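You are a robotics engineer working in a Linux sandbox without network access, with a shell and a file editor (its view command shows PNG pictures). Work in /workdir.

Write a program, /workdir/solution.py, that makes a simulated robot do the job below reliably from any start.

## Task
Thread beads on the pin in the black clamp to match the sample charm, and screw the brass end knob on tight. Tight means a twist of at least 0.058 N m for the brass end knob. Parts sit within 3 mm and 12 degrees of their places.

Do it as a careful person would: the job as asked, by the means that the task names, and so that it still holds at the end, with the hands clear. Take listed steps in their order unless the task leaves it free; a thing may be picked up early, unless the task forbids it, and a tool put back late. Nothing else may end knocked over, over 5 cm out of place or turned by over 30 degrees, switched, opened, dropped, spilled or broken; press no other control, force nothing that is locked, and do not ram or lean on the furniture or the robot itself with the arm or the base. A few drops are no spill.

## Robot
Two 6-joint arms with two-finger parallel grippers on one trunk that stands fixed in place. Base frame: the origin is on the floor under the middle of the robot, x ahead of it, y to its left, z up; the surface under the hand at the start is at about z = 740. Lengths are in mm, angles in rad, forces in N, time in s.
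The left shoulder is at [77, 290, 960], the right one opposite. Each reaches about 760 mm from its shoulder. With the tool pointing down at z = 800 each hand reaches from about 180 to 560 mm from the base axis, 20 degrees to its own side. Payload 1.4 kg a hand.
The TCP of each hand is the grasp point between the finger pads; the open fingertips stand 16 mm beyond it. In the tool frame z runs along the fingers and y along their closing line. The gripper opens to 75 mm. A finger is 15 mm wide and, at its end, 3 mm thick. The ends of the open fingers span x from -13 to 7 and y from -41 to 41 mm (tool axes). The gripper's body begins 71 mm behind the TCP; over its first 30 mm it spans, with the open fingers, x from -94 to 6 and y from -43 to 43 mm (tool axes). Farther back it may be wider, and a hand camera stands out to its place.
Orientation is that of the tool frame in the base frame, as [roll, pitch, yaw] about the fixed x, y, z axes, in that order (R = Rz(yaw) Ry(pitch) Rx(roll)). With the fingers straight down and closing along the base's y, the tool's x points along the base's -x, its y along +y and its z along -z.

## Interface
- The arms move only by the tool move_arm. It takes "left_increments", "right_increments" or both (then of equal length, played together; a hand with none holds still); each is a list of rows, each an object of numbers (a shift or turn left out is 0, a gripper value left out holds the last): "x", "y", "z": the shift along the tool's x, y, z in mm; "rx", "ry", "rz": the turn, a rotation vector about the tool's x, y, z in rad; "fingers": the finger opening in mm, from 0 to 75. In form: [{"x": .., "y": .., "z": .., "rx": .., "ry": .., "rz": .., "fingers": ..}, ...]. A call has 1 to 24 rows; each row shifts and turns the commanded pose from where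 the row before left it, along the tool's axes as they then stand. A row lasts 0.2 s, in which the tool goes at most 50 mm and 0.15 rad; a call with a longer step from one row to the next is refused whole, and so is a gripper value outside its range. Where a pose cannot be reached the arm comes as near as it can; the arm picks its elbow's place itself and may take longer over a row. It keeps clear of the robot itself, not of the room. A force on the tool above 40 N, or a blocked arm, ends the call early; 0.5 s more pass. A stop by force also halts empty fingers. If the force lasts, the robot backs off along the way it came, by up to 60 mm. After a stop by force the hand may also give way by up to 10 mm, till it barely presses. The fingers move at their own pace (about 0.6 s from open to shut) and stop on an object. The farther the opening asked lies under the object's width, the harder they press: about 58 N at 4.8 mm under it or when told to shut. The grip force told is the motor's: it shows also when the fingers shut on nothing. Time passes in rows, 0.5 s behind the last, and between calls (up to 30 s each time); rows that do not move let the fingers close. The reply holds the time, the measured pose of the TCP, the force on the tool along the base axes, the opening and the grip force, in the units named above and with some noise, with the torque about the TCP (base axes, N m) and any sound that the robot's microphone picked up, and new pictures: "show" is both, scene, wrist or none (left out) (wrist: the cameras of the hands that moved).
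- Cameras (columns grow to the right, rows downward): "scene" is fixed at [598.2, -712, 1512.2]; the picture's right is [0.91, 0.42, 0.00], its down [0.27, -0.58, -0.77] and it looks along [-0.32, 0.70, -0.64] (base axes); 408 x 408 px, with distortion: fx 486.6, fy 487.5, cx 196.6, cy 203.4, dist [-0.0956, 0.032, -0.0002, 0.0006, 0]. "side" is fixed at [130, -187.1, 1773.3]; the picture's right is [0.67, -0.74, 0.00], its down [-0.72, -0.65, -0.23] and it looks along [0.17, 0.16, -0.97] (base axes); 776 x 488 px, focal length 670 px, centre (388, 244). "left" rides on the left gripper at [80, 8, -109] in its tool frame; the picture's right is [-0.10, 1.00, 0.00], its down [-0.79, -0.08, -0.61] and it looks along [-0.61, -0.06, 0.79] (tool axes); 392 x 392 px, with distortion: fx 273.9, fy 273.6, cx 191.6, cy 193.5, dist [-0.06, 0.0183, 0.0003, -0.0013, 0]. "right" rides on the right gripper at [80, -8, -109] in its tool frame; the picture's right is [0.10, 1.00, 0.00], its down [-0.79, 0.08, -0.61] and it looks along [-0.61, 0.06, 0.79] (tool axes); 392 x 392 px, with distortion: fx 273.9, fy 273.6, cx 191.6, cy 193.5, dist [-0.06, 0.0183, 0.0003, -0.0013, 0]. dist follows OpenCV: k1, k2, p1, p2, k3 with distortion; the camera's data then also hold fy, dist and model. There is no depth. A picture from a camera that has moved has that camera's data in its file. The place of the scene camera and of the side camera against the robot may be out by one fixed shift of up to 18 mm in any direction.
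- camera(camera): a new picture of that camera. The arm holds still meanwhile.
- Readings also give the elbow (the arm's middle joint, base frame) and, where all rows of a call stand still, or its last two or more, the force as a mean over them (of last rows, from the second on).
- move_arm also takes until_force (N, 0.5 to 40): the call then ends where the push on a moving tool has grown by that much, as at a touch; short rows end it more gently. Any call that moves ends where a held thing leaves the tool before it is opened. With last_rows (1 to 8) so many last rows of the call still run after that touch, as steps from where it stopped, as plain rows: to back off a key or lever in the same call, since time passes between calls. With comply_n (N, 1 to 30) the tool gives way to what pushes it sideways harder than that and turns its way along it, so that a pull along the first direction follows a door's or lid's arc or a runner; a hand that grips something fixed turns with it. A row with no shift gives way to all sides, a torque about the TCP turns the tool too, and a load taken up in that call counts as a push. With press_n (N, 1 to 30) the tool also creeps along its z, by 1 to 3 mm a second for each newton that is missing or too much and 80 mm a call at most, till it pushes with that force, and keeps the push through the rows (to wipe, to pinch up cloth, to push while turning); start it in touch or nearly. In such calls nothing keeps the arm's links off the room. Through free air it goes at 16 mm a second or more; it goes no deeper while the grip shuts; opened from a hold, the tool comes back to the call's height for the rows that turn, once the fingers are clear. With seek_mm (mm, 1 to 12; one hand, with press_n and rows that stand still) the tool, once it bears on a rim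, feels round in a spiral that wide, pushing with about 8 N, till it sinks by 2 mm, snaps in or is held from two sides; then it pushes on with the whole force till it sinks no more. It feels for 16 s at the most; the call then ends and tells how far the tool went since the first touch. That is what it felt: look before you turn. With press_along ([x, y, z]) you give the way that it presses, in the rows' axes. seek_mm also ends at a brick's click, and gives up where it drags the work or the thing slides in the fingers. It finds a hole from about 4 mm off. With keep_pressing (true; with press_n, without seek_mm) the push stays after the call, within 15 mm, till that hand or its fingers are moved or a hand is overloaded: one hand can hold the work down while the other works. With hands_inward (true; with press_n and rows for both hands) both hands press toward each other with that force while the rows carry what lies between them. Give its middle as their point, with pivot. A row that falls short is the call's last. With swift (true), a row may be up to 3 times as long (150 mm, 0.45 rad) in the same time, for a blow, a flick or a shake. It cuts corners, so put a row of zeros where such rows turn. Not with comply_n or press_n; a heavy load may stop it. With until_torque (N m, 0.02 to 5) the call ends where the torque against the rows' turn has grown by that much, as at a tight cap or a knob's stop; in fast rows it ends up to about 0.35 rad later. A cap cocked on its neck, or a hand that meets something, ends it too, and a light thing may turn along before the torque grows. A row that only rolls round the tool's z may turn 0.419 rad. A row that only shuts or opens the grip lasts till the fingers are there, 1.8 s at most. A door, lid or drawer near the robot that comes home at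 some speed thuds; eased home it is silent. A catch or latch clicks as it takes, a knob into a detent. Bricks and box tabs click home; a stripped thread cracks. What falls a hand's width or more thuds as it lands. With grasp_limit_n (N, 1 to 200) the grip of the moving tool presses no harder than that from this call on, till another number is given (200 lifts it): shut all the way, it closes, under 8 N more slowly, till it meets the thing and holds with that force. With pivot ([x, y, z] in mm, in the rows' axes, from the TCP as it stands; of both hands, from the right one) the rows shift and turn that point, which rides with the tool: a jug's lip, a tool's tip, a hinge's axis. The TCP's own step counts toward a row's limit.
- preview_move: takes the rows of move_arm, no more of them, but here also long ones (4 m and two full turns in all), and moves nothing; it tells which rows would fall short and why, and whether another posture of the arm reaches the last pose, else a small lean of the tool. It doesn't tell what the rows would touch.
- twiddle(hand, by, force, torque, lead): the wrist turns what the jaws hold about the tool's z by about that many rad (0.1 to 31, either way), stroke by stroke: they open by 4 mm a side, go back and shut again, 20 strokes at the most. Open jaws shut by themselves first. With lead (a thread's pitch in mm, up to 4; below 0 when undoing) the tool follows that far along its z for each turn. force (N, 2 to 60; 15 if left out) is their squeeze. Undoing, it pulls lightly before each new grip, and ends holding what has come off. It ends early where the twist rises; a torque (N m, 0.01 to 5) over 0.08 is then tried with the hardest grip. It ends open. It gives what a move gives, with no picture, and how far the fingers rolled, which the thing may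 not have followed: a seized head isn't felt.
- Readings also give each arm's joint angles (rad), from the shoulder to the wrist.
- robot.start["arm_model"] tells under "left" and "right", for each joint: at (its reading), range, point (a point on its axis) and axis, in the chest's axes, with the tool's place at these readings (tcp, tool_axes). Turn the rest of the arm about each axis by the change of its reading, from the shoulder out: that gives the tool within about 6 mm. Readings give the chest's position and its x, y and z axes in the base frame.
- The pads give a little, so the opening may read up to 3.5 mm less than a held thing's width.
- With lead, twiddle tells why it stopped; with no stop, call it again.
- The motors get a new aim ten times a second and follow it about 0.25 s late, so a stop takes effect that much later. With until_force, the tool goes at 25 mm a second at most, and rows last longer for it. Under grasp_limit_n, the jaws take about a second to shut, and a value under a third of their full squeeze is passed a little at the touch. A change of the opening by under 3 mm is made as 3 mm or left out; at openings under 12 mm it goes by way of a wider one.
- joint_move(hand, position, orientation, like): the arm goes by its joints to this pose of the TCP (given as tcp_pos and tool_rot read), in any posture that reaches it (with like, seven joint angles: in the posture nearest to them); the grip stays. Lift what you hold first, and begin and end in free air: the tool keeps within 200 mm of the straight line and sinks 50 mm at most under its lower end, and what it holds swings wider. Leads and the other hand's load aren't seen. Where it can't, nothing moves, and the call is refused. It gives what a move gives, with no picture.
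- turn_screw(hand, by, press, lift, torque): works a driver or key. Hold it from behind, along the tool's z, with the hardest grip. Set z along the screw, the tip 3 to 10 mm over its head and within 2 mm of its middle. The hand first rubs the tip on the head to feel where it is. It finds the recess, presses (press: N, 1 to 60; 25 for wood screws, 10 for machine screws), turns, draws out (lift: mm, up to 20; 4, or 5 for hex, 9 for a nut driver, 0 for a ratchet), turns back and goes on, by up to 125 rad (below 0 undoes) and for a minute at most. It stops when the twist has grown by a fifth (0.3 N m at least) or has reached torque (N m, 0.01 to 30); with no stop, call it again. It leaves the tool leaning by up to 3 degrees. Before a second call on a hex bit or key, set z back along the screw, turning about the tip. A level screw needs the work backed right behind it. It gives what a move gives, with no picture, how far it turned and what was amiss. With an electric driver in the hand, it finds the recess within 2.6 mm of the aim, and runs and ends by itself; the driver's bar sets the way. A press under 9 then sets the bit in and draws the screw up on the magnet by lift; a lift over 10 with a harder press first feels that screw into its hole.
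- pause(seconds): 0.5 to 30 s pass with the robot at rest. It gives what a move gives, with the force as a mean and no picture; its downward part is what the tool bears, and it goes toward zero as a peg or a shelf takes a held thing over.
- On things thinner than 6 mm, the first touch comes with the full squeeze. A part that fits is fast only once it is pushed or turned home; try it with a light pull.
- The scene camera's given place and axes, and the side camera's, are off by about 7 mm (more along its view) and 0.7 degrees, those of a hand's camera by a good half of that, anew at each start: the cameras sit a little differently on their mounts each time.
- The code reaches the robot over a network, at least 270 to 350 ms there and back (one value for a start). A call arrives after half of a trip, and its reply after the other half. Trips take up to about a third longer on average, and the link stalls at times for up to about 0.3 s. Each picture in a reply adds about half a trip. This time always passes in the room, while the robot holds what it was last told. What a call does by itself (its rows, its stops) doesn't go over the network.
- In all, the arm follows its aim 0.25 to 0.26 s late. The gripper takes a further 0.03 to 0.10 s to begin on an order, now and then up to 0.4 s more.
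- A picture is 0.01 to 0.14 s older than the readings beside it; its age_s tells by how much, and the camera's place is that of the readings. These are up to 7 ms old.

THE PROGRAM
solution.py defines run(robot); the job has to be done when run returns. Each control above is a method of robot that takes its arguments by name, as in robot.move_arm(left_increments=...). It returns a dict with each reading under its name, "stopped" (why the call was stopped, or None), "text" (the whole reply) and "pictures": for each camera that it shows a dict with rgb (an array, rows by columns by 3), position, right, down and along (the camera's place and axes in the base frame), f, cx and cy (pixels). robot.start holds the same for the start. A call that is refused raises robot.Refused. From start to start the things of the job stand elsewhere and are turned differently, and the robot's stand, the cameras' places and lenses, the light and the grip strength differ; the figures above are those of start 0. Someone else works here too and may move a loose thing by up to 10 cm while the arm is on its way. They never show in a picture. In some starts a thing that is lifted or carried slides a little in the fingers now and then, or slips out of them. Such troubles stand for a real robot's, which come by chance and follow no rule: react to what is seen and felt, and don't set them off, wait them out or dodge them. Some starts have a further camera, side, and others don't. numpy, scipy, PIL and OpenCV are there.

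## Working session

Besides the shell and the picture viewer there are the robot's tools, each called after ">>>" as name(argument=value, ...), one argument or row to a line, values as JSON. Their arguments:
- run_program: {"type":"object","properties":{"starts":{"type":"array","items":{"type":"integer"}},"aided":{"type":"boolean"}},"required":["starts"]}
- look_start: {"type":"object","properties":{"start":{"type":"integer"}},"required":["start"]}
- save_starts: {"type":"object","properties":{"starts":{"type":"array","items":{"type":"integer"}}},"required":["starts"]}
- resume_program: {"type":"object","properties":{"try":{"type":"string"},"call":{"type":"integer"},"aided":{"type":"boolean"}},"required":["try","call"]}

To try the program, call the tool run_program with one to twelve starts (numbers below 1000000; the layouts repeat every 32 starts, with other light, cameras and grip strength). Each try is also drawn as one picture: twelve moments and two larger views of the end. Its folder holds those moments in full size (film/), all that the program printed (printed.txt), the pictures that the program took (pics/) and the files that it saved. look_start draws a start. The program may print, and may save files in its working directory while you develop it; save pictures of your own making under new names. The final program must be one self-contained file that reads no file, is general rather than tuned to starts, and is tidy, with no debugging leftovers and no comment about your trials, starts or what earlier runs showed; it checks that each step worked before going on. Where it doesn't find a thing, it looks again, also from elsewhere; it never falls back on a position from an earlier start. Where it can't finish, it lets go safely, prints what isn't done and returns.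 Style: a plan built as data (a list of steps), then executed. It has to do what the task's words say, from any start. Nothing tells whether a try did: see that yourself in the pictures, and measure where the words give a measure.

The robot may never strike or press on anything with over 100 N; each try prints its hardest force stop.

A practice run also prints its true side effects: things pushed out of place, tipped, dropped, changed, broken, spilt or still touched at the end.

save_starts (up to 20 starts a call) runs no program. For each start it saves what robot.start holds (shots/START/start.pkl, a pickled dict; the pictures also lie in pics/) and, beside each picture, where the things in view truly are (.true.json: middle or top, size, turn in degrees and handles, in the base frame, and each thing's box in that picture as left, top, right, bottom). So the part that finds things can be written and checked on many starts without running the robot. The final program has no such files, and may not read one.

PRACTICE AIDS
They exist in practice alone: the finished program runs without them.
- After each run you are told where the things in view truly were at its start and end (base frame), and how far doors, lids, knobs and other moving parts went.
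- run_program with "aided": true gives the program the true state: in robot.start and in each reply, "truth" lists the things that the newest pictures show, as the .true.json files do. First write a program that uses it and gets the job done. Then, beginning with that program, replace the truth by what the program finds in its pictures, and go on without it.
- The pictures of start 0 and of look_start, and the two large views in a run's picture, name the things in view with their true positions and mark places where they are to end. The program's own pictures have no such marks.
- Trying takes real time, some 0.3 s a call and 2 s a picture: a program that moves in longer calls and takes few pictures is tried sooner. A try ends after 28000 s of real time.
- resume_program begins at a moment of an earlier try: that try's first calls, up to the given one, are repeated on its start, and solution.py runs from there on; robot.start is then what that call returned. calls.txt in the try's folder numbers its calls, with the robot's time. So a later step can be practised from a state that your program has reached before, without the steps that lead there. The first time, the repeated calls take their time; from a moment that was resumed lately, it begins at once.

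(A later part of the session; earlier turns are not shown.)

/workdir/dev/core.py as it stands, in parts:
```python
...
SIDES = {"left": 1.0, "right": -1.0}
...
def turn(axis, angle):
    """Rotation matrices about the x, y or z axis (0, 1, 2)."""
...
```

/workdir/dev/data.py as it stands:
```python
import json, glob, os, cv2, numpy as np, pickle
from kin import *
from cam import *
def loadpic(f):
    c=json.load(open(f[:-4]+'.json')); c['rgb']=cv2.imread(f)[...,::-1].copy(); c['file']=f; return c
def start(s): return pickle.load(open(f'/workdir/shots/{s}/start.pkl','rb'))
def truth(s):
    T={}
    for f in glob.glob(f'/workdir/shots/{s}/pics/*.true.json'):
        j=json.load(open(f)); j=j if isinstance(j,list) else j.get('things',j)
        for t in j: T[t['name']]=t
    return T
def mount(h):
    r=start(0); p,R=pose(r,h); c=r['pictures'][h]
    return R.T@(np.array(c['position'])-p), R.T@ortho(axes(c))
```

```bash
cd /workdir; cat src/d_view.py | head -150; cat dev/trial.py dev/full.py dev/off.py
```

```text
# ---------------------------------------------------------------- pictures

COLOURS = ("red", "teal", "blue", "gold", "cream")


def through_lens(lens, local):
    """Pixels of points given in a camera's axes."""
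    depth = np.maximum(local[..., 2], 1.0)
    x, y = np.clip(local[..., 0] / depth, -2, 2), np.clip(local[..., 1] / depth, -2, 2)
    k1, k2, p1, p2, k3 = lens.get("dist", np.zeros(5))
    r = x * x + y * y
    gain = 1 + r * (k1 + r * (k2 + r * k3))
    return np.stack([lens["cx"] + lens["f"] * (x * gain + 2 * p1 * x * y + p2 * (r + 2 * x * x)),
                     lens["cy"] + lens.get("fy", lens["f"]) * (y * gain + p1 * (r + 2 * y * y) + 2 * p2 * x * y)], -1)


def sample(image, pixels, outside=None):
    """An image's values at pixels, between grid points too."""
    if image.ndim == 3:
        return np.stack([sample(image[..., k], pixels, outside) for k in range(image.shape[2])], -1)
    edge = {"mode": "nearest"} if outside is None else {"cval": outside}
    return map_coordinates(image, [pixels[..., 1], pixels[..., 0]], order=1, output=np.float32, **edge)


def fill_hull(image, pixels, value):
    hull = cv2.convexHull(np.round(pixels * 8).astype(np.int32))
    cv2.fillConvexPoly(image, hull, value, shift=3)


def disc(radius):
    return cv2.getStructuringElement(cv2.MORPH_ELLIPSE, (2 * radius + 1, 2 * radius + 1))


def grown(mask, radius):
    return cv2.dilate(mask.astype(np.uint8), disc(radius)) > 0


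def narrow(mask, width):
    """The bits of a mask that do not belong to a patch as wide as this."""
    return mask & ~grown(cv2.morphologyEx(mask.astype(np.uint8), cv2.MORPH_OPEN, np.ones((width, width), np.uint8)), 6)


@dataclass(eq=False)
class Blob:
    """A patch of one colour that may be a part."""
    view: "View"
    colour: str
    pixel: np.ndarray
    hull: np.ndarray
    on_board: bool
    yellowness: float

    @property
    def height(self):
        return (BOARD if self.on_board else TABLE) + 9

    @cached_property
    def bearing(self):
        return self.view.bearings(self.pixel[None])[0]

    def place(self):
        return self.view.on_level(self.pixel[None], self.height)[0]

    def size(self):
        """The diameter, in mm, of a disc that looks as large."""
        far = np.linalg.norm(self.place() - self.view.camera()[0])
        return 2 * np.sqrt(cv2.contourArea(self.hull) / np.pi * self.bearing[2] ** 3) * far / self.view.lens["f"]


class View:
    """A hand camera's picture. Colours are log ratios to the table's, which shade does not change."""

    def __init__(self, arm, picture):
        self.arm, self.lens, self.opening = arm, picture, arm.opening
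        self.rgb = np.asarray(picture["rgb"], np.float32)
        given = np.column_stack([picture[k] for k in ("right", "down", "along")])
        axes = Rotation.from_matrix(given).as_matrix() @ arm.camera_axes.T
        self.joints = inverse(arm.side, picture["position"] - axes @ arm.camera_place, axes) + arm.play

    def camera(self):
        return self.arm.camera(self.joints)

    def project(self, points):
        place, axes = self.camera()
        return through_lens(self.lens, (points - place) @ axes)

    def bearings(self, pixels):
        """Unit directions of pixels, in the camera's axes."""
        lens = self.lens
        matrix = np.array([[lens["f"], 0, lens["cx"]], [0, lens.get("fy", lens["f"]), lens["cy"]], [0, 0, 1]])
        flat = cv2.undistortPoints(np.asarray(pixels, float).reshape(-1, 1, 2), matrix,
                                   np.array(lens.get("dist", np.zeros(5)), float))[:, 0]
        return unit(np.column_stack([flat, np.ones(len(flat))]))

    def rays(self, pixels):
        return self.bearings(pixels) @ self.camera()[1].T

    def on_level(self, pixels, height):
        """Where pixels' rays meet a level plane."""
        place, rays = self.camera()[0], self.rays(pixels)
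        return place + rays * ((height - place[2]) / np.minimum(rays[:, 2], -0.02))[:, None]

    def hand_mask(self, margin, other=None):
        """Pixels that the camera's own hand covers, or nearly; or the other arm's, as it stands now."""
        mask = np.zeros(self.rgb.shape[:2], np.uint8)
        place, axes = other.pose() if other else self.arm.pose(self.joints)
        for piece in hand_pieces(round((other or self).opening))[:5]:
            between = piece[:, None] + np.linspace(0, 1, 4)[:, None, None, None] * (piece - piece[:, None])
            fill_hull(mask, self.project(place + between.reshape(-1, 3) @ axes.T), 1)
        return grown(mask, margin)

    @cached_property
    def free(self):
        return ~self.hand_mask(4)

    @cached_property
    def open(self):
        return ~self.hand_mask(1)

    @cached_property
    def slopes(self):
        """Slopes along columns and rows of the brightness and of two colour differences, over the brightness."""
        smooth = cv2.GaussianBlur(self.rgb, (0, 0), 0.7)
        planes = smooth @ np.array([[0.33, 1.5, 0], [0.34, -1.5, -1.5], [0.33, 0, 1.5]], np.float32)
        bright = cv2.GaussianBlur(planes[..., 0], (0, 0), 5)[..., None] + 25
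        return np.dstack(np.gradient(planes, axis=(1, 0))) / bright

    @cached_property
    def light(self):
        return cv2.GaussianBlur(self.rgb, (0, 0), 0.7).max(2)

    @cached_property
    def raw_tint(self):
        logs = np.log(cv2.GaussianBlur(self.rgb, (0, 0), 0.9) + 4)
        return logs[..., ::2] - logs[..., 1:2]

    @cached_property
    def tint(self):
        """How much redder, and how much bluer, than the table each pixel is."""
        red, blue = np.moveaxis(self.raw_tint - self.arm.table_tint, -1, 0)
        lost_green = np.where(self.rgb[..., 1] > 246, blue.clip(0), 0)      # green is the first to burn out
        return red - lost_green, blue - lost_green

    @cached_property
    def tones(self):
        """How much each pixel looks like each bead colour; cream and the table in deep shade differ only by degrees."""
        red, blue = self.tint
        cream = np.interp(red, (0.02, 0.14, 0.23, 0.3), (0, 1, 1, 0)) * (np.abs(blue) < 0.2)
        return {**self.masks, "cream": np.maximum(cream, self.white_specks)}

"""helpers for trials: logs the views for offline use"""
import core as C, numpy as np, pickle, time, traceback
from arm import watchdog
np.set_printoptions(precision=2,suppress=True,linewidth=200)
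LOG=[]; TAG=['']; TRUTH={}
_look=C.Arm.look
def note(r):
    for t in r.get('truth',[]): TRUTH[t['name']]=t
def look(self):
    r=self.robot.camera(camera=self.name); note(r)
    v=C.View(self,r['pictures'][self.name]); v.index=len(LOG)+1
    LOG.append(dict(arm=self.name,joints=v.joints,opening=v.opening,errors=self.errors.copy(),tint=self.table_tint,tag=TAG[0],truth={t['name']:t for t in r.get('truth',[])},width=self.reading('width')))
    return v
C.Arm.look=look
def save(**k): pickle.dump(dict(views=LOG,**k),open('log.pkl','wb'))
SENT=[]
_send=C.Arm.send
def send(self,rows,via=None,**o):
    before=self.joints.copy(); t=self.reply['t']
    try: _send(self,rows,via,**o)
    finally: SENT.append(dict(arm=self.name,before=before,command=self.command.copy(),after=self.joints.copy(),rows=len(rows),tag=TAG[0],force=self.reply.get(self.name+'_mean force'),torque=self.reading('wrist_torque'),t=self.reply['t']))
C.Arm.send=send
def save(**k): pickle.dump(dict(views=LOG,sent=SENT,**k),open('log.pkl','wb'))
import builtins
_out=open('say.txt','w')
def say(*a):
    print(*a,file=_out); _out.flush()
C.say=say
def tr(n):
    t=TRUTH.get(n); return t and (t['centre'],t['yaw'],t['tilt'])
def restore(J,run,**k):
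    """take over what an earlier try had learnt"""
    L=pickle.load(open(f'/workdir/runs/{run}/log.pkl','rb')); W=J.world
    for a in J.arms:
        m=[v for v in L['views'] if v['arm']==a.name][-1]; a.errors=m['errors']; a.table_tint=m['tint']; a.opening=round(a.reading('width')); a.jump(a.joints)
    W.pin,W.sample,W.boards=L['pin'],L['sample'],L['boards']; TRUTH.update(L['truth'])
    off=np.r_[W.pin-TRUTH['charm pin']['centre'][:2],0]; P={}
    for n,t in TRUTH.items():
        if (n.endswith('bead') or 'knob' in n) and t['centre'][2]<770:
            P[n]=C.Part({'brass':'gold','yellow':'gold'}.get(n.split()[0],n.split()[0]),t['centre']+off); W.parts.append(P[n])
    return P
"""the whole job with logging; aided only for the log"""
from trial import *
import os, re
KN='brass end knob'
def now(J): return max(a.reply['t'] for a in J.arms)
def run_logged(robot, extra=None, limit=5400):
    watchdog(limit); J=C.Job(robot); W=J.world; note(robot.start)
    def wrap(cls,name):
        f=getattr(cls,name)
        def g(*a,**k):
            d=' '.join(x if isinstance(x,str) else getattr(x,'name',None) or getattr(x,'colour','') for x in a[1:])
            TAG[0]=name+' '+d; say('== %s %s t=%.0f pic=%d'%(name,d,now(J),len(LOG)))
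            try: return f(*a,**k)
            except Exception as e:
                if not isinstance(e,C.Trouble): say(traceback.format_exc())
                raise
        setattr(cls,name,g)
    for n in 'get_ready survey read_sample thread inspect put_down set_on_pin seat_knob surround check_charm clear_hands recover'.split(): wrap(C.Job,n)
    pick=C.Job.pick
    def pick_(s,g):
        TAG[0]='pick'; p=g.part
        near=min((t for n,t in TRUTH.items() if n.endswith('bead') or n==KN),key=lambda t:np.linalg.norm(t['centre']-p.middle),default=None)
        say('== pick',p.colour,p.shape.name,g.arm.name,np.degrees([g.yaw,g.pitch]),'open %.0f cost %.1f t=%.0f pic=%d'%(g.opening,g.cost,now(J),len(LOG)),p.middle,near and (near['name'],near['centre'],near['yaw'],near['tilt']))
        return pick(s,g)
    C.Job.pick=pick_
    sb=C.swing_back; last=[None]
    def swing_back(*a):
        sb(*a); t=tr(KN)
        if t: say(' true',t,None if last[0] is None else (last[0]-t[1]+30)%360-30); last[0]=t[1]
    C.swing_back=swing_back
    take=C.Arm.take
    def take_(s,reply,via=None):
        take(s,reply,via)
        for l in reply['text'].split('\n'):
            if re.search('sound|crack|thud|click',l,re.I): say('SOUND',l)
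        if reply['stopped']: say('STOPPED',s.name,reply['stopped'])
    C.Arm.take=take_
    try:
        undone=C.execute(J,C.preparation(J))
        say('world',W.pin,W.sample,tr('charm pin'),tr('sample charm'),len(W.boards),[(p.colour,p.middle[:2].round()) for p in W.parts])
        undone=undone or C.execute(J,C.assembly(J))
        print('undone',undone,'t=%.0f cpu=%.0f'%(now(J),time.process_time())); say('END',undone,now(J))
        if extra and not undone: extra(J)
    except BaseException as e: say(traceback.format_exc()); print(repr(e))
    save(pin=W.pin,sample=W.sample,boards=W.boards,truth=TRUTH)
def harder(J):
    knob=J.knob_on_pin(); st=J.surround(knob); say('idle',C.idle_twist(st,knob)); C.swing_back(st,knob,0)
    for f in (10,15,20,25,30,30,40,40,58,58):
        say('FORCE',f,C.turn_knob(st,knob,f)); C.swing_back(st,knob,0)
    J.clear_hands()
"""offline helpers"""
import core as C, numpy as np, glob, cv2, pickle, time
from data import loadpic, truth, start
np.set_printoptions(precision=2,suppress=True,linewidth=200)
class Fake:
    def __init__(s,n): s.start=start(n%32)
def arms(n):
    r=Fake(n); return [C.Arm(r,h) for h in C.SIDES]
def views(run,A,sel=slice(1,None)):
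    V=[]
    for a in A:
        for f in sorted(glob.glob(f'{run}/pics/*_{a.name}.png'))[sel]:
            v=C.View(a,loadpic(f)); moved=v.joints-a.joints; a.play=np.clip(a.play-moved,-C.PLAY,C.PLAY); a.joints=v.joints.copy(); v.joints=v.joints+a.play; a_play=a.play; a.play=np.zeros(6); V.append(v)
    return V
COL=dict(red=(255,0,0),teal=(0,255,200),blue=(0,0,255),gold=(255,255,0),cream=(255,0,255))
def draw(v,k=1):
    im=v.rgb.astype(np.uint8).copy()
    cs=cv2.findContours(v.hand_mask(0).astype(np.uint8),cv2.RETR_LIST,cv2.CHAIN_APPROX_NONE)[0]; cv2.drawContours(im,cs,-1,(0,255,0),1)
    for b in v.blobs: cv2.circle(im,tuple(int(x) for x in b.pixel),14,COL[b.colour],1)
    return im
def mont(ims,n,f='/workdir/dev/m.png',k=1):
    ims=[cv2.resize(i,None,fx=k,fy=k,interpolation=cv2.INTER_CUBIC) for i in ims]
    h=max(i.shape[0] for i in ims); w=max(i.shape[1] for i in ims)
    ims=[np.pad(i,((0,h-i.shape[0]),(0,w-i.shape[1]),(0,0))) for i in ims]
    while len(ims)%n: ims.append(ims[0]*0)
    cv2.imwrite(f,np.vstack([np.hstack(ims[i:i+n]) for i in range(0,len(ims),n)])[...,::-1])
def load(run):
    """arms, world, views of a trial that used dev/trial.py"""
    run=f'/workdir/runs/{run}' if not run.startswith('/') else run
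    L=pickle.load(open(run+'/log.pkl','rb')); s=int(run.split('start')[1]); A=arms(s); by={a.name:a for a in A}
    files=[f for f in sorted(glob.glob(run+'/pics/*.png'),key=lambda f:int(f.split('/')[-1].split('_')[0])) if f.endswith(('left.png','right.png')) and not f.split('/')[-1].startswith('000')]
    files=files[-len(L['views']):]
    V=[]
    for f,m in zip(files,L['views']):
        a=by[m['arm']]; v=C.View(a,loadpic(f)); v.joints=m['joints']; v.opening=m['opening']; v.tag=m['tag']; v.meta=m; v.file=f; V.append(v)
        a.errors=m['errors']; a.table_tint=m['tint']
    for a in A:
        own=[v for v in V if v.arm is a][:10]
        if a.table_tint is None and own: a.table_tint=C.table_tint(own)
    W=C.World(A); W.pin,W.sample,W.boards=L['pin'],L['sample'],L['boards']
    return A,W,V,L
def crop(v,p,r=30,k=4,im=None):
    u=v.project(np.array(p,float)); im=v.rgb if im is None else im
    return cv2.resize(cv2.getRectSubPix(im.astype(np.uint8),(2*r,2*r),(float(u[0]),float(u[1]))),None,fx=k,fy=k,interpolation=cv2.INTER_CUBIC)
```

```bash
cd /workdir; cat src/f_fit.py
```

```text
# ---------------------------------------------------------------- measuring a part from close by

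def along(axis, spin=0.0):
    """Axes whose third is the given unit vector: upright ones, spun and then tipped over the shortest way."""
    hinge = np.cross(UP, axis) + [1e-9, 0, 0]
    return Rotation.from_rotvec(unit(hinge) * np.arccos(np.clip(axis[2], -1, 1))).as_matrix() @ turn(2, spin)


def outline(view, shape, middle, axes, count=48):
    """Pixels evenly spread round a shape's outline, and the outward normals there."""
    ring = cv2.convexHull(view.project(middle + shape.corners @ axes.T).astype(np.float32))[:, 0]
    ring = np.vstack([ring, ring[:1]])
    run = np.r_[0, np.cumsum(np.linalg.norm(np.diff(ring, axis=0), axis=1))]
    at = np.linspace(0, run[-1], count, endpoint=False) + [[-1], [0], [1]]
    before, pixels, after = np.stack([np.interp(at % run[-1], run, values) for values in ring.T], -1)
    return pixels, unit(after - before)[:, ::-1] * (1, -1)


def edge_strength(view, pixels, normals):
    """How fast the colour changes across the normals, as a share of the brightness per pixel."""
    slope = sample(view.slopes, pixels).reshape(pixels.shape[:-1] + (2, 3))
    return np.linalg.norm((slope * normals[..., None]).sum(-2), axis=-1)


def edge_score(view, pixels, normals):
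    """From 0 to 1: how clearly a sharp edge, rather than mere shading, runs through each pixel."""
    inner, strength, outer = (edge_strength(view, pixels + step * normals, normals) for step in (-2.5, 0, 2.5))
    strength = np.maximum(strength - 0.4 * (inner + outer), 0)
    return strength / (strength + 0.03)


def snap(view, pixels, normals, span, colour=None):
    """The whole-pixel shift that lays an outline best on the picture's edges, with the colour inside it."""
    shifts = box(*[np.arange(-span, span + 1)] * 2, [0])[:, :2]
    moved = pixels + shifts[:, None]
    score, seen = edge_score(view, moved, normals), sample(view.open, moved, 0)
    if colour:
        inside, outside = (sample(view.tones[colour], moved + step * normals) for step in (-3, 3))
        score = score + 0.3 * (inside - outside)
    return shifts[((seen * score).sum(1) / (seen.sum(1) + 2)).argmax()]


def edges(view, pixels, normals, span):
    """How far along each normal the nearest clear edge lies, and how much each may be trusted."""
    steps = np.arange(-span - 1, span + 1.01, 0.25)
    line = pixels[:, None] + steps[:, None] * normals[:, None]
    strength = edge_strength(view, line, normals[:, None])
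    rows, peak = np.arange(len(pixels)), (strength * np.exp(-0.5 * (steps / span) ** 2))[:, 4:-4].argmax(1) + 4
    near = peak[:, None] + np.arange(-4, 5)
    bump = np.maximum(strength[rows[:, None], near] - 0.6 * strength[rows, peak, None], 0) + 1e-9
    trust = strength[rows, peak] / (strength[rows, peak] + 0.04) * (sample(view.open, line, 0).min(1) > 0.5)
    return (bump * steps[near]).sum(1) / bump.sum(1), trust


def fit_outline(view, pixels, normals):
    """Shift and swell an outline onto the edges; returns the shift, the swell and each point's misfit and trust."""
    design, change = np.column_stack([normals, np.ones(len(normals))]), np.zeros(3)
    for span in (2.0, 1.25):
        offsets, trust = edges(view, pixels + change[:2] + change[2] * normals, normals, span)
        offsets = offsets + design @ change
        for _ in range(4):
            weighed = design.T * trust / (1 + ((offsets - design @ change) / (0.3 * span)) ** 2)
            change = np.linalg.solve(weighed @ design + np.diag([0.01, 0.01, 2.0]), weighed @ offsets)
    return change[:2], change[2], offsets - design @ change, trust


def colour_spot(view, colour, point, span):
    """The pixel near point's where a bead-sized patch of the colour lies, and how fully it fills it."""
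    pixel = view.project(point)
    scale = view.lens["f"] / np.linalg.norm(point - view.camera()[0])
    mask = (view.tones[colour] * view.open).astype(np.float32)
    inner, outer = (disc(int(round(radius * scale))).astype(np.float32) for radius in (10, 14))
    core = cv2.filter2D(mask, -1, inner) / inner.sum()
    score = core - 0.8 * (cv2.filter2D(mask, -1, outer) - core * inner.sum()) / (outer.sum() - inner.sum())
    rows, columns = np.indices(mask.shape)
    apart = np.hypot(columns - pixel[0], rows - pixel[1]) / (span * scale)
    score = np.where(apart < 1, cv2.GaussianBlur(score, (0, 0), 2) - 0.05 * apart ** 2, -1)
    row, column = np.unravel_index(score.argmax(), score.shape)
    return np.array([column, row], float), score.max()


def moved_to(view, point, pixel):
    """The point as far from the camera that shows at pixel."""
    place = view.camera()[0]
    return place + view.rays(pixel[None])[0] * np.linalg.norm(point - place)


def place_in(view, shape, middle, axes, span, colour=None, hidden=None):
    """Lay a shape on a picture near middle; returns where it then lies and how ill it fits."""
    pixels, normals = outline(view, shape, middle, axes)
    if hidden is not None:
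        shown = sample(hidden, pixels) < 0.5
        if shown.sum() < 10:
            return middle, 1.0
        pixels, normals = pixels[shown], normals[shown]
    shift = snap(view, pixels, normals, span, colour)
    fine, swell, misfit, trust = fit_outline(view, pixels + shift, normals)
    seen = sample(view.open, pixels + shift, 0)
    fault = (trust * np.minimum((misfit + 0.4 * swell) ** 2, 1) + (seen - trust).clip(0) * 0.3).sum() / (seen.sum() + 1e-3)
    return moved_to(view, middle, view.project(middle) + shift + fine), fault if seen.mean() > 0.3 else 1.0


def colour_fault(view, colour, shape, middle, axes):
    """How far the colour fails to stop at a shape's outline."""
    pixels, normals = outline(view, shape, middle, axes)
    inside, outside = (sample(view.masks[colour], pixels + step * normals).mean() for step in (-2.5, 3))
    return 1 - inside + outside


def hole_evidence(view, shape, middle, axes):
    """For hole axes (n by 3): how much dark area, in square mm, a picture shows where the hole would be."""
    ring, normals = outline(view, shape, middle, axes.T if shape is CUBE else np.eye(3))
    inside = np.zeros(view.light.shape, np.uint8)
    fill_hull(inside, ring - 0.7 * normals, 1)
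    light = view.light * inside
    dark = inside * view.open * (1 - light / (cv2.morphologyEx(light, cv2.MORPH_CLOSE, disc(6)) + 1))
    across = unit(np.cross(axes, [0.6, 0.8, 1e-3]))
    angles = np.arange(16)[:, None] * np.pi * (3 - np.sqrt(5))
    spokes = (np.cos(angles) * across[:, None] + np.sin(angles) * np.cross(axes, across)[:, None])
    spokes *= HOLE * np.sqrt((np.arange(16)[:, None] + 0.5) / 16)
    total = 0.0
    for end in (-1,) if shape is KNOB else (-1, 1):
        mouths = middle + end * (shape.below - 0.3) * axes
        pixels = view.project(mouths[:, None] + spokes)
        facing = (unit(view.camera()[0] - mouths) * end * axes).sum(1).clip(0)
        total = total + np.pi * HOLE ** 2 * facing * ((sample(dark, pixels) - 0.2) * sample(view.open, pixels, 0)).mean(1)
    return total


def outline_evidence(view, shape, middle, axes):
    """For hole axes (n by 3) of a nearly round shape: how well its outline in a picture suits each."""
    radius = shape.reach(np.linspace(-1, 1, 21)).mean()
    pixels, normals = outline(view, Shape("ball", 0, 0, 0, ball(radius, -radius, radius)), middle, np.eye(3))
    offsets, trust = edges(view, pixels, normals, 1.5)
    steps = (view.rays(pixels + normals) - view.rays(pixels)) * np.linalg.norm(middle - view.camera()[0])
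    misfit = radius + offsets * np.linalg.norm(steps, axis=1) - shape.reach(axes @ unit(steps).T)
    design, weights = np.column_stack([normals, np.ones(len(normals))]), np.tile(trust, (len(axes), 1))
    for _ in range(3):
        normal = np.einsum("dk,ki,kj->dij", weights, design, design) + np.diag([0.01, 0.01, 3])
        left = misfit - np.linalg.solve(normal, ((weights * misfit) @ design)[..., None])[..., 0] @ design.T
        weights = trust / (1 + (left / 0.2) ** 2)
    return -0.15 * (trust * np.log1p((left / 0.2) ** 2)).sum(1)


def cone(axis, step, count):
    """Unit vectors on a grid round axis."""
    grid = box(*[np.arange(-count, count + 1) * step] * 2, [1])
    return unit(grid) @ along(axis).T


def directions(step):
    """Unit vectors spread evenly all round."""
    heights = np.linspace(1, -1, int(4 * np.pi / step ** 2))
    angles = np.arange(len(heights)) * np.pi * (3 - np.sqrt(5))
    radii = np.sqrt(1 - heights ** 2)
    return np.column_stack([radii * np.cos(angles), radii * np.sin(angles), heights])


def hole_axis(views, middles, shape):
    """The axis of a round bead or the knob. Upright is taken unless the pictures clearly speak against it."""
    def evidence(axes):
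        return sum(hole_evidence(view, shape, middle, axes) + outline_evidence(view, shape, middle, axes)
                   for view, middle in zip(views, middles))

    options = directions(deg(6))
    options = cone(options[evidence(options).argmax()], deg(1.5), 4)
    scores = evidence(np.vstack([options, UP]))
    axis = options[scores[:-1].argmax()]
    if shape is not KNOB and axis[2] < 0:
        axis = -axis
    DEBUG.append((np.degrees(np.arccos(axis[2])), scores.max() - scores[-1]))
    return UP if axis[2] > np.cos(deg(14)) or scores.max() - scores[-1] < 1.5 else axis


DEBUG = []


def lean_across(view, middle, hinge):
    """By what angle about the level hinge an all but upright round bead is tipped."""
    tips = box(deg(np.arange(-24, 25)), deg(np.arange(-12, 13, 3)), [0])[:, :2]
    axes = Rotation.from_rotvec(tips @ [hinge, np.cross(UP, hinge)]).apply(UP)
    return tips[(hole_evidence(view, ROUND, middle, axes) - (tips / deg(8)) ** 2 @ (0.04, 0.15)).argmax(), 0]


def recognise(views, middles, colour, shapes):
    """The shape and axes that best fit a part seen near middles in the views; also its place in each, and the misfit."""
    def best(shape, options, starts, span):
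        fits = []
        for axes in options:
            places, faults = zip(*(place_in(view, shape, middle, axes, span, colour) for view, middle in zip(views, starts)))
            stray = np.mean([colour_fault(view, colour, shape, place, axes) for view, place in zip(views, places)])
            fits.append((np.mean(faults) + 0.3 * stray, shape, axes, places))
        return min(fits, key=lambda fit: fit[0])

    def refined(shape):
        lying = [along(turn(2, yaw)[:, 0]) for yaw in deg(np.arange(0, 180, 12))]
        options = {CUBE: turn(2, deg(np.arange(0, 90, 9))), BARREL: [np.eye(3), *lying]}.get(shape, [np.eye(3)])
        fit = best(shape, options, middles, 5)
        for step in deg([4, 2, 1]):
            _, _, axes, places = fit
            if shape is CUBE:
                fit = best(shape, turn(2, np.array([-step, 0, step])) @ axes, places, 0)
            elif shape is BARREL and axes[2, 2] < 0.9:
                fit = best(shape, map(along, cone(axes[:, 2], step, 1)), places, 0)
        return fit

    fault, shape, axes, places = min(map(refined, shapes), key=lambda fit: fit[0])
    if shape is CUBE:
        evidence = sum(hole_evidence(view, shape, place, axes.T) for view, place in zip(views, places))
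        axes = np.roll(axes, 2 - (evidence + (0, 0, 1)).argmax(), axis=1)
    elif shape is not BARREL:
        fault, shape, axes, places = best(shape, [along(hole_axis(views, places, shape))], places, 0)
    return shape, axes, places, fault


def meet(views, points, near, spread):
    """Where the lines of sight to points meet, given that it is within about spread of near; and how far each misses it."""
    total = np.diag(1 / np.broadcast_to(spread, 3) ** 2.0)
    pull, flats = total @ near, []
    for view, point in zip(views, points):
        ray = unit(point - view.camera()[0])
        flats.append(np.eye(3) - np.outer(ray, ray))
        total, pull = total + flats[-1] / 0.25 ** 2, pull + flats[-1] @ point / 0.25 ** 2
    found = np.linalg.solve(total, pull)
    return found, np.array([np.linalg.norm(flat @ (point - found)) for flat, point in zip(flats, points)])


def brass_ridge(view, grid, scale):
    """For rows of pixels a quarter apart across the pin: how brassy each is, and how much more so than both its sides."""
    logs = np.log(sample(cv2.GaussianBlur(view.rgb, (0, 0), 0.6), grid) + 10)
    brass = cv2.blur(logs @ np.float32([0.35, 0.35, -1.2]), (int(6 * scale) | 1, 1))
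    gap = int(12 * scale)
    return brass, np.minimum(brass - np.roll(brass, gap, 1), brass - np.roll(brass, -gap, 1)) * sample(view.open, grid, 0)


def bare_pin(view, middle):
    """How clearly a picture shows the bare pin round about middle."""
    scale = view.lens["f"] / np.linalg.norm(middle - view.camera()[0])
    line = view.project(middle + np.arange(-4, 3)[:, None] * UP)
    side = unit(line[-1] - line[0])[::-1] * (1, -1)
    ridge = brass_ridge(view, line[:, None] + np.arange(-10 * scale, 10 * scale, 0.25)[:, None] * side, scale)[1]
    return np.clip(ridge / 0.3, -1, 1)[:, int(12 * scale):-int(12 * scale)].mean(0).max()


def pin_tip_in(view, tip, foot, span):
    """Where the pin's tip lies in a picture, as a point near tip, and how clearly it shows; the pin is bare down to foot."""
    scale = view.lens["f"] / np.linalg.norm(tip - view.camera()[0])
    start, way = view.project(tip), unit(view.project(foot) - view.project(tip))
    side = np.array([way[1], -way[0]])
    bare = min(np.linalg.norm(view.project(foot) - start), 30 * scale)
    reach = int(span * scale)
    downs, acrosses = np.arange(-reach - 12, reach + bare + 1), np.arange(-reach - 8, reach + 8.1, 0.25)
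    grid = start + downs[:, None, None] * way + acrosses[:, None] * side
    brass, ridge = brass_ridge(view, grid, scale)
    level = np.clip(ridge / 0.25, -0.3, 1)
    sums = np.cumsum(level + 0.2 * np.clip(ridge, 0, 1), axis=0)
    length, rows = int(max(bare - 2, 4)), np.arange(11, 2 * reach + 13)
    near = min(length, 10)
    score = ((sums[rows + length] - sums[rows]) / length + (sums[rows + near] - sums[rows]) / near) / 2 - (sums[rows] - sums[rows - 8]) / 8
    score -= 0.2 * (downs[rows, None] ** 2 + acrosses ** 2) / reach ** 2
    row, column = np.unravel_index(score[:, 32:-32].argmax(), score[:, 32:-32].shape)
    clarity, row, column = score[row, column + 32], rows[row], column + 32
    columns = column + np.arange(-int(12 * scale), int(12 * scale) + 1)
    strip = brass[row + 2:row + 1 + length, columns]
    strip = strip - np.linspace(strip[:, 0], strip[:, -1], len(columns)).T
    weights = np.maximum(strip - 0.35 * strip.max(1, keepdims=True), 0) + 1e-6
    middles, runs = weights @ acrosses[columns] / weights.sum(1), np.arange(len(weights)) + 1.5
    trust = np.clip(ridge[row + 2:row + 1 + length, column] / 0.3, 0.01, 1)
    design, line = np.column_stack([np.ones(len(runs)), runs]), np.array([np.median(middles), 0])
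    for _ in range(3):
        weighed = design.T * trust / (1 + ((middles - design @ line) / 0.3) ** 2)
        line = np.linalg.solve(weighed @ design + np.diag([0, 60]), weighed @ middles)
    profile = ridge[row - 4:row + 6, column]
    share = np.clip(profile / max(np.median(profile[-4:]), 0.05), 0, 1)
    end = downs[row + 3] + 0.5 - share[:-2].sum() + 0.8 * scale
    return moved_to(view, tip, start + end * way + line[0] * side), clarity


def seen_aside(view, part, middle, axes, way, hidden, rise):
    """How far along way, and how far up, a half hidden part lies from middle in a picture; and how well it shows."""
    pixels, normals = outline(view, part.shape, middle, axes, 64)
    shown = sample(hidden, pixels) < 0.5
    pixels, normals = pixels[shown], normals[shown]
    colour, black = view.masks[part.colour], view.masks["black"]
    slopes = view.project(middle + np.array([way, UP])) - view.project(middle)
    steps = box(np.arange(-7, 7.01, 0.1), np.arange(-1, 1.01, 0.1) * rise, [0])[:, :2]
    moved = pixels + (steps @ slopes)[:, None]
    strength = edge_strength(view, moved, normals)
    score = strength / (strength + 0.05)
    if part.colour == "cream":
        score = score * (1 - sample(black, moved - 1.5 * normals))
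    else:
        inside, outside = (sample(colour, moved + step * normals) for step in (-1.5, 2.5))
        score = score * (0.3 + 0.7 * inside) * (1 - 0.5 * outside) + 0.1 * (inside - outside)
    score = score.sum(1) / (len(pixels) + 4) - (steps / (45, 4.7 * rise)) ** 2 @ (1, 1)
    step, design = steps[score.argmax()], normals @ slopes.T
    for span in (1.5, 1.0):
        moved = pixels + step @ slopes
        offsets, trust = edges(view, moved, normals, span)
        offsets = offsets + design @ step
        if part.colour == "cream":
            trust = trust * (1 - sample(black, moved - 2 * normals))
        else:
            trust = trust * sample(colour, moved - 2.5 * normals) * (1 - 0.8 * sample(black, moved + 2 * normals))
        for _ in range(4):
            weighed = design.T * trust / (1 + ((offsets - design @ step) / (0.3 * span)) ** 2)
            step = np.linalg.solve(weighed @ design + np.diag([0.01, 0.7 / rise ** 2]), weighed @ offsets)
    return step, score.max()


def front_colours(view, middle):
    """How much each colour shows on the side of an upright column that faces the camera, at middle's height."""
    toward = unit((view.camera()[0] - middle) * (1, 1, 0))
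    pixels = view.project(middle + 7.5 * toward + box(range(-3, 4), range(-3, 4), [0])[:, :2] @ [np.cross(UP, toward), UP])
    return np.array([sample(view.tones[colour], pixels, 0).mean() for colour in COLOURS])


def flank_fit(view, shape, middle, colour):
    """Lay the flanks of a threaded bead on a picture near middle; returns where it lies and how ill it fits."""
    hidden = np.zeros(view.light.shape, np.uint8)
    fill_hull(hidden, view.project(middle + box((-30, 30), (-4.5, 4.5), [0])[:, :2] @ [UP, unit(np.cross(UP, middle - view.camera()[0]))]), 1)
    spins = turn(2, deg(np.arange(0, 90, 9))) if shape is CUBE else [np.eye(3)]
    return min((place_in(view, shape, middle, axes, 3, colour, hidden) for axes in spins), key=lambda fit: fit[1])


def read_charm(views, knob):
    """The colours and shapes of the beads under a charm's knob, from the bottom up; the knob is near that place."""
    spots = [colour_spot(view, "gold", knob, 20) for view in views]
    if min(fill for _, fill in spots) < 0.1:
        raise Trouble("the charm's knob is not in sight")
    places = [place_in(view, KNOB, moved_to(view, knob, pixel), np.eye(3), 4, "gold")[0] for view, (pixel, _) in zip(views, spots)]
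    tops, room, beads = np.array(places) - KNOB.below * UP, knob[2] - KNOB.below - COLLAR, []
    while room > CUBE.below:
        shown = np.mean([front_colours(view, top - 9 * UP) for view, top in zip(views, tops)], axis=0)
        colour = COLOURS[shown.argmax()] if shown.max() > 0.4 else "cream"      # which may burn out to white
        fits = {shape: [flank_fit(view, shape, top - shape.above * UP, colour) for view, top in zip(views, tops)]
                for shape in BEAD_SHAPES}
        faults = {shape: np.mean([fault for _, fault in fit]) for shape, fit in fits.items()}
        shape = min(faults, key=faults.get)
        DEBUG.append((np.sort(shown)[-2:], np.sort(list(faults.values()))[:2]))
        if faults[shape] > 0.4:
            raise Trouble("a bead of the charm does not show clearly")
        beads.insert(0, (colour, shape))
        tops = (np.array([place for place, _ in fits[shape]]) - shape.below * UP + tops - (shape.above + shape.below) * UP) / 2
        room -= shape.above + shape.below
    return beads
```

```bash
cd /workdir; sed -n 205,290p src/d_view.py; cat src/g_plan.py
```

```text
    return ((points[..., :2] > WORK_AREA[0]) & (points[..., :2] < WORK_AREA[1])).all(-1)


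def table_tint(views):
    """The table's colour to this camera: the commonest in the middle of the work area."""
    grid = box(np.arange(280, 600, 8), np.arange(-220, 220, 8), [TABLE])
    tints = []
    for view in views:
        pixels = view.project(grid)
        seen = sample(view.free & (view.light > 50) & (view.light < 250), pixels, 0) > 0.9
        tints.append(sample(view.raw_tint, pixels[seen]))
    tints = np.vstack(tints)
    alike = np.abs(tints[:, 0] - np.percentile(tints[:, 0], 15)) < 0.045
    return np.median(tints[alike], axis=0)


# ---------------------------------------------------------------- learning the arms' errors

TIP_MARKS = np.array([[5.6, -39.0, 12.6], [5.6, 39.0, 12.6]])   # the open fingertips' ends, as seen
ERROR_SPREAD = np.r_[deg([0.5, 0.6, 0.6, 2.5, 1.5, 2.0]), [12, 8, 8], deg([0.6] * 3), [4, 4, 4]]


def fingertips(views):
    """Pixels of the two open fingertips, from pictures in which only the fingers stand still."""
    arm = views[0].arm
    brightest = np.sort([view.rgb[..., 1] for view in views], axis=0)[-2]
    tips = []
    for column, row in through_lens(views[0].lens, (TIP_MARKS - arm.camera_place) @ arm.camera_axes).astype(int):
        patch = brightest[row - 24:row + 30, column - 30:column + 30]
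        dark, light = np.percentile(patch, 3), np.percentile(patch, 65)
        cover = np.clip((light - patch) / (light - dark) * 1.6 - 0.3, 0, 1)
        _, labels = cv2.connectedComponents((cover > 0.5).astype(np.uint8))
        cover *= cv2.dilate((labels == np.bincount(labels[-1], cover[-1] > 0.5).argmax()).astype(np.uint8), disc(2))
        above = np.cumsum(cover.sum(1))
        cover *= np.clip((60 - above) / np.maximum(cover.sum(1), 1e-3) + 1, 0, 1)[:, None]
        rows, columns = np.indices(cover.shape)
        tips.append([column - 30 + np.average(columns, weights=cover), row - 24 + np.average(rows, weights=cover)])
    return np.array(tips)


def calibrate(arms, views, wanted, widths=(40, 30, 20, 14, 10, 7, 5)):
    """Choose the arms' errors so that all pictures agree on where the parts and the fingertips are."""
    own = {arm: [view for view in views if view.arm is arm] for arm in arms}
    blobs = {arm: [blob for view in own[arm] for blob in view.blobs if wanted(blob)] for arm in arms}
    tips = {arm: fingertips([view for view in own[arm] if view.opening == WIDE]) for arm in arms}
    every = [blob for arm in arms for blob in blobs[arm]]
    pairs = np.array([(i, j) for (i, a), (j, b) in itertools.combinations(enumerate(every), 2)
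                      if a.colour == b.colour and a.view is not b.view]).reshape(-1, 2)
    if len(pairs) < 20:
        raise Trouble("too few beads are in sight")
    joints = {arm: np.array([blob.view.joints for blob in blobs[arm]]).reshape(-1, 6) for arm in arms}
    bearings = {arm: np.array([blob.bearing for blob in blobs[arm]]).reshape(-1, 3) for arm in arms}
    heights = np.array([blob.height for blob in every])
    middle = {arm: inverse(arm.side, np.array([380, 150 * arm.side, 850]), aim(0, 0)) for arm in arms}

    def places(errors):
        starts, rays = [], []
        for arm, part in zip(arms, errors.reshape(len(arms), -1)):
            arm.errors = part
            place, axes = arm.camera(joints[arm])
            starts.append(place)
            rays.append(np.einsum("nij,nj->ni", axes, bearings[arm]))
        starts, rays = np.vstack(starts), np.vstack(rays)
        far = (heights - starts[:, 2]) / rays[:, 2]
        return (starts + far[:, None] * rays)[:, :2], far / -rays[:, 2] / 450

    def misfit(errors, chosen, weights):
        spots = places(errors)[0]
        terms = [((spots[chosen[:, 0]] - spots[chosen[:, 1]]) * weights[:, None]).ravel()]
        for arm in arms:
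            place, axes = arm.mount()
            terms += [arm.errors / ERROR_SPREAD,
                      (arm.pose(middle[arm])[0] - forward(arm.side, middle[arm])[0]) / 5,
                      (through_lens(own[arm][0].lens, (TIP_MARKS - place) @ axes) - tips[arm]).ravel() / 0.4]
        return np.concatenate(terms)

    errors = np.concatenate([arm.errors for arm in arms])
    for width in widths:
        spots, blur = places(errors)
        apart = np.linalg.norm(spots[pairs[:, 0]] - spots[pairs[:, 1]], axis=1)
        scatter = np.hypot(blur[pairs[:, 0]], blur[pairs[:, 1]])
        kept = apart < 3 * width
        weights = 1 / (1 + (apart / width) ** 2) / np.hypot(scatter, width / 4) / 2
        errors = least_squares(misfit, errors, args=(pairs[kept], weights[kept]), max_nfev=2,
                               x_scale=np.tile(ERROR_SPREAD, len(arms))).x
    places(errors)


# ---------------------------------------------------------------- choosing how to hold a part

HOVER = 35.0                                  # over a part on the table, or over the pin
PITCHES = deg(np.arange(-28, 49, 4))
WATCH = deg([137, 120, 150])                  # angles between the two hands' lines of sight at the pin
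RIGHTING = deg(18)                            # a part that is put down less tilted than this stands up
KNOB_HOLD = np.array([1.5, 0.0, 9.5])         # where the knob lies between the fingers that turn it
KNOB_OPENING = 34.0


@dataclass(eq=False)
class Grip:
    """A way to take a part; once it is taken, how it sits in the hand."""
    arm: Arm
    part: Part
    yaw: float
    pitch: float
    held: np.ndarray        # the part's middle, in tool axes
    opening: float
    cost: float

    @property
    def axes(self):
        return aim(self.yaw, self.pitch)

    @cached_property
    def part_axes(self):
        """The part's axes in the tool frame."""
        return self.axes.T @ self.part.axes

    @property
    def mouth(self):
        """The lower end of an upright part's hole, in tool axes."""
        return self.held - self.part.shape.below * self.part_axes[:, 2]


def rest_height(shape, axes):
    """How high a shape's middle lies when it rests turned like this."""
    return -(shape.corners @ axes[2]).min()


def hold_point(height, pitch):
    """Where between the pads to hold a middle that lies this high, so that the fingertips just clear the ground."""
    across = 1.5 + np.sin(pitch)
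    corner = np.maximum((7 - across) * np.sin(pitch), (-6 - across) * np.sin(pitch))
    deep = np.maximum(16 - (height - 2.2 - corner) / np.cos(pitch), 9.5)
    return np.stack([across, np.zeros_like(across), deep], -1)


def pose_cost(world, arm, middles, axes, held, opening, without, rises):
    """What speaks against holding tool points held at middles and at rises over them; infinite where it can't be done."""
    places = middles - np.einsum("nij,nj->ni", axes, np.broadcast_to(held, (len(axes), 3)))
    stack = np.array([arm.solve(places + rise * UP, axes) for rise in rises])
    limit = joint_room(stack).min(0)
    room = np.full(len(axes), -1.0)
    able = limit > deg(3)
    if able.any():
        room[able] = np.min([world.clearance(arm, joints[able], opening, without, graze=True) for joints in stack], axis=0)
    with np.errstate(invalid="ignore"):
        cost = 7 * np.exp(-room.clip(0) / 5) + 3 * np.exp(-limit.clip(0) / deg(6)) + 0.5 * (stack[0, :, 4:] ** 2).sum(1)
    return np.where(room > 0, cost, np.inf)


def grips(world, arm, part, askew=False):
    """All ways in which the arm can take the part: with the closing line square to its hole, unless askew will do."""
    if part.shape is CUBE:
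        side = part.axes[:, np.abs(part.axes[2]).argmin()]
        yaws = np.arctan2(side[1], side[0]) + deg(np.add.outer([0, 90, 180, 270], [0, -14, 14][:1 + 2 * askew]).ravel())
    elif part.is_upright:
        yaws = deg(np.arange(-180, 180, 10))
    else:
        turns = np.arange(0, 360, 10) if askew and part.shape is not BARREL else np.add.outer([0, 180], [0, -10, 10]).ravel()
        yaws = np.arctan2(part.axes[1, 2], part.axes[0, 2]) + deg(turns)
    yaws, pitches, _ = box(yaws, PITCHES, [0]).T
    height = rest_height(part.shape, part.axes)
    middle = np.r_[part.middle[:2], world.floor(part.middle[None])[0] + height]
    held = hold_point(height, pitches)
    found = []
    for spare, penalty in ((14, 0), (8, 1.5)):
        opening = part.shape.width + spare
        costs = pose_cost(world, arm, middle, aim(yaws, pitches), held, opening, (part,), (0, 15, HOVER))
        costs = costs + penalty + 0.3 * (held[:, 2] - 9.5)
        found += [Grip(arm, part, yaws[i], pitches[i], held[i], opening, costs[i]) for i in np.flatnonzero(costs < np.inf)]
    return found


def pin_yaw(world, arm, shape, pitch, held):
    """The best yaw at which to hold a part over the pin, across the other hand's line of sight, and its cost."""
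    wish = (heading(arm, world.pin) + heading(world.other(arm), world.pin)) / 2 - arm.side * WATCH[0] / 2
    yaws = wish + deg(np.arange(-60, 61, 10))
    middle = np.r_[world.pin, PIN_TIP + shape.below]
    costs = pose_cost(world, arm, middle, aim(yaws, pitch), held, shape.width + 14, ("pin",), (0, HOVER, -20))
    behind = (world.sample - world.pin) @ turn(2, yaws)[:, :2, :2]
    costs = costs + 2 * ((behind[:, 0] > 0) & (np.abs(behind[:, 1]) < 40))
    costs = costs + ((yaws - wish) / deg(25)) ** 2 + ((pitch - deg(20)) / deg(25)) ** 2
    return yaws[costs.argmin()], costs.min()


def grip_for_pin(world, part):
    """The best grip of an upright part with which it can also be set on the pin, or None."""
    best, least = None, np.inf
    for arm in world.arms:
        at_pin = {}
        for grip in sorted(grips(world, arm, part), key=lambda grip: grip.cost):
            if grip.pitch not in at_pin:
                at_pin[grip.pitch] = pin_yaw(world, arm, part.shape, grip.pitch, grip.held)[1]
            cost = grip.cost + at_pin[grip.pitch]
            if cost < least:
                best, least = grip, cost
    return best


@dataclass
class Berth:
    """Where on the table, and with the hand turned how, a held part is put down."""
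    spot: np.ndarray
    yaw: float
    pitch: float
    cost: float


def berths(world, part):
    """For each arm and pitch, the best berths: for a part that will stand, and for one that must be tipped further.

    From the first the pin is easy to reach; at the second the hand can also take the opposite pitch.
    """
    spots, shape, swings = world.free_spots(part), part.shape, deg(np.arange(-60, 61, 30))
    if not len(spots):
        raise Trouble("the table has no free spot")
    middles = np.repeat(np.c_[spots, np.full(len(spots), TABLE + shape.below)], len(swings), axis=0)
    yaws = {arm: heading(arm, middles.T) + np.tile(swings, len(spots)) for arm in world.arms}
    costs, onward, found = {}, 30.0, {}
    for arm, pitch in itertools.product(world.arms, PITCHES):
        held = hold_point(shape.below, pitch)
        costs[arm, pitch] = pose_cost(world, arm, middles, aim(yaws[arm], pitch), held, shape.width + 14, (part,), (0, HOVER))
        again = np.sort(costs[arm, pitch].reshape(len(spots), -1))[:, 1]
        onward = np.minimum(onward, again + pin_yaw(world, arm, shape, pitch, held)[1])
    for (arm, pitch), cost in costs.items():
        both_ways = (costs[arm, PITCHES[0]] + costs[arm, PITCHES[-1]]).clip(max=30)
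        found[arm, pitch] = [Berth(middles[total.argmin(), :2], yaws[arm][total.argmin()], pitch, total.min())
                             for total in (cost + np.repeat(onward, len(swings)), cost + both_ways)]
    return found


def best_berth(grip, options):
    """The berth that leaves the gripped part the most upright, and what speaks against it."""
    rises = aim(0, PITCHES)[:, 2] @ grip.part_axes[:, 2]
    tilts = np.arccos(np.clip(rises if grip.part.shape is KNOB else np.abs(rises), -1, 1))
    chosen = [options[grip.arm, pitch][int(tilt > RIGHTING)] for pitch, tilt in zip(PITCHES, tilts)]
    costs = np.array([berth.cost for berth in chosen]) + tilts / deg(5) + 8 * (tilts > RIGHTING)
    return chosen[costs.argmin()], costs.min()


def grip_for_table(world, part):
    """The best grip with which to stand a part up, or to bring it nearer to hand."""
    options = berths(world, part)
    costs = {grip: grip.cost + best_berth(grip, options)[1] for arm in world.arms for grip in grips(world, arm, part, askew=True)}
    if min(costs.values(), default=np.inf) == np.inf:
        raise Trouble(f"neither hand can take the {part.colour} part where it lies")
    return min(costs, key=costs.get)


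@dataclass
class Stroke:
    """How an arm turns the knob on the pin: clockwise from one yaw to the other."""
    arm: Arm
    pitch: float
    start: float
    end: float


def best_stroke(world):
    """The longest easy stroke. At a pitch near 15 degrees the wrist stays over the pin and the big joints rest."""
    best, least = None, np.inf
    for arm, pitch in itertools.product(world.arms, deg(np.arange(10, 51, 5))):
        yaws = heading(arm, world.pin) + deg(np.arange(90, -91, -5))
        costs = pose_cost(world, arm, np.r_[world.pin, PIN_TIP], aim(yaws, pitch), KNOB_HOLD, KNOB_OPENING, ("pin",), (-2, 25))
        for first, last in itertools.combinations(range(len(yaws)), 2):
            span = yaws[first] - yaws[last]
            cost = costs[first:last + 1].max() + deg(500) / min(span, deg(150)) + abs(pitch - deg(15)) / deg(10)
            if cost < least:
                best, least = Stroke(arm, pitch, yaws[first], yaws[last]), cost
    if best is None or best.start - best.end < deg(30):
        raise Trouble("neither hand can turn the knob where the pin stands")
    return best
```

```bash
cd /workdir; python - <<'E'
import sys; sys.path.insert(0,'dev')
from off import *
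from scipy.spatial.transform import Rotation as R
for s in range(0,32,4):
    st=start(s)
    for h,side in C.SIDES.items():
        p=st['pictures'][h]; ax=R.from_euler('xyz',st[h+'_tool_rot']).as_matrix()
        g=np.column_stack([p[k] for k in ('right','down','along')])
        nom=C.turn(2,np.radians(90+5.57*side))@C.turn(0,np.radians(-37.68))
        print(s,h,(np.array(p['position'])-st[h+'_tcp_pos'])@ax, np.degrees(R.from_matrix(nom.T@ax.T@R.from_matrix(g).as_matrix()).as_rotvec()), p['position'],st[h+'_tcp_pos'],st[h+'_tool_rot'],p['right'])
E
ls runs | tail -12; head -30 runs/020_start1/calls.txt
```

```text
0 left [  80.04    7.83 -109.04] [ 0.02 -0.01  0.02] [ 224.   145.8 1111.4] [303.8, 135.4, 1002.4] [-3.128, -0.001, 3.128] [ 0.11  0.99 -0.01]
0 right [  80.54   -7.67 -109.59] [0.02 0.03 0.  ] [ 190.8 -458.5 1109.3] [270.4, -453.0, 998.9] [-3.128, -0.009, 3.133] [-0.09  1.   -0.01]
4 left [  79.73    7.73 -108.89] [-0.1  -0.14 -0.02] [ 217.4  413.7 1110.3] [294.9, 407.8, 999.7] [3.133, -0.021, -3.13] [0.09 1.   0.  ]
4 right [  80.25   -8.66 -109.32] [-0.13 -0.1  -0.08] [ 252.1 -300.8 1111.2] [332.3, -290.4, 1002.0] [3.129, 0.0, -3.137] [-0.1   0.99  0.01]
8 left [  80.46    7.75 -109.15] [-0.04 -0.04  0.12] [ 184.8   75.9 1110.7] [267.1, 67.2, 1003.0] [3.14, 0.018, 3.128] [0.11 0.99 0.  ]
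8 right [  79.92   -7.31 -109.04] [-0.09  0.01 -0.07] [ 202.3 -187.8 1110.8] [281.4, -178.6, 1001.3] [3.129, -0.007, -3.135] [-0.1   0.99  0.01]
12 left [  80.33    7.62 -109.22] [-0.1   0.02  0.08] [ 174.9  103.4 1112.9] [254.6, 93.5, 1003.4] [-3.127, -0.005, 3.133] [ 0.11  0.99 -0.01]
12 right [  80.09   -7.27 -109.18] [-0.17 -0.02  0.08] [ 229.1 -134.5 1111. ] [309.6, -126.2, 1002.2] [-3.138, 0.005, -3.124] [-0.11  0.99 -0.  ]
16 left [  79.82    7.84 -109.03] [ 0.05 -0.03 -0.01] [ 211.9  172.8 1110.2] [292.4, 164.5, 1001.7] [3.138, 0.007, 3.131] [0.11 0.99 0.  ]
16 right [  79.69   -8.32 -109.29] [ 0.    0.04 -0.03] [ 225.9 -142.2 1111.4] [306.0, -132.8, 1002.5] [-3.14, 0.005, -3.126] [-0.11  0.99 -0.  ]
20 left [  80.33    8.09 -108.58] [-0.06 -0.02 -0.02] [ 178.3   93.6 1111.8] [258.3, 84.0, 1003.1] [-3.137, -0.002, 3.129] [ 0.11  0.99 -0.01]
20 right [  79.38   -7.11 -109.23] [-0.03  0.08  0.07] [ 217.6 -159.7 1111. ] [297.1, -151.9, 1001.9] [-3.138, 0.002, -3.128] [-0.11  0.99 -0.  ]
24 left [  80.5     7.42 -108.78] [-0.15 -0.02 -0.08] [ 211.   171.1 1111.1] [291.0, 161.7, 1002.1] [-3.129, -0.004, 3.134] [ 0.1   0.99 -0.01]
24 right [  80.2    -7.05 -109.25] [-0.07 -0.07 -0.1 ] [ 218.8 -155.7 1111.4] [298.5, -145.9, 1002.0] [3.13, -0.003, -3.123] [-0.12  0.99  0.01]
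28 left [  80.29    7.89 -109.02] [-0.07  0.04  0.04] [ 177.6   99.2 1109.9] [259.1, 91.0, 1001.8] [3.135, 0.012, 3.129] [0.11 0.99 0.01]
28 right [  79.98   -7.09 -109.05] [-0.11  0.03 -0.08] [ 199.5 -192.7 1110.8] [279.2, -183.6, 1001.7] [3.128, -0.002, -3.135] [-0.1   0.99  0.01]
017_start3
018_start3
019_start3
020_start0
020_start1
020_start11
020_start12
020_start13
020_start25
020_start3
020_start5
021_start3
1 0.9 s joint_move
2 2.0 s joint_move
3 5.5 s move_arm
4 8.6 s move_arm
5 9.0 s camera
6 12.1 s move_arm
7 12.5 s camera
8 14.9 s move_arm
9 15.3 s camera
10 18.3 s move_arm
11 18.8 s camera
12 21.5 s move_arm
13 21.9 s camera
14 24.3 s move_arm
15 24.7 s camera
16 27.6 s move_arm
17 28.0 s camera
18 30.3 s move_arm
19 30.6 s camera
20 33.2 s move_arm
21 33.5 s camera
22 35.8 s move_arm
23 36.2 s camera
24 38.5 s move_arm
25 38.9 s camera
26 41.2 s move_arm
27 41.6 s camera
28 44.7 s move_arm
29 45.1 s camera
30 48.6 s move_arm
```

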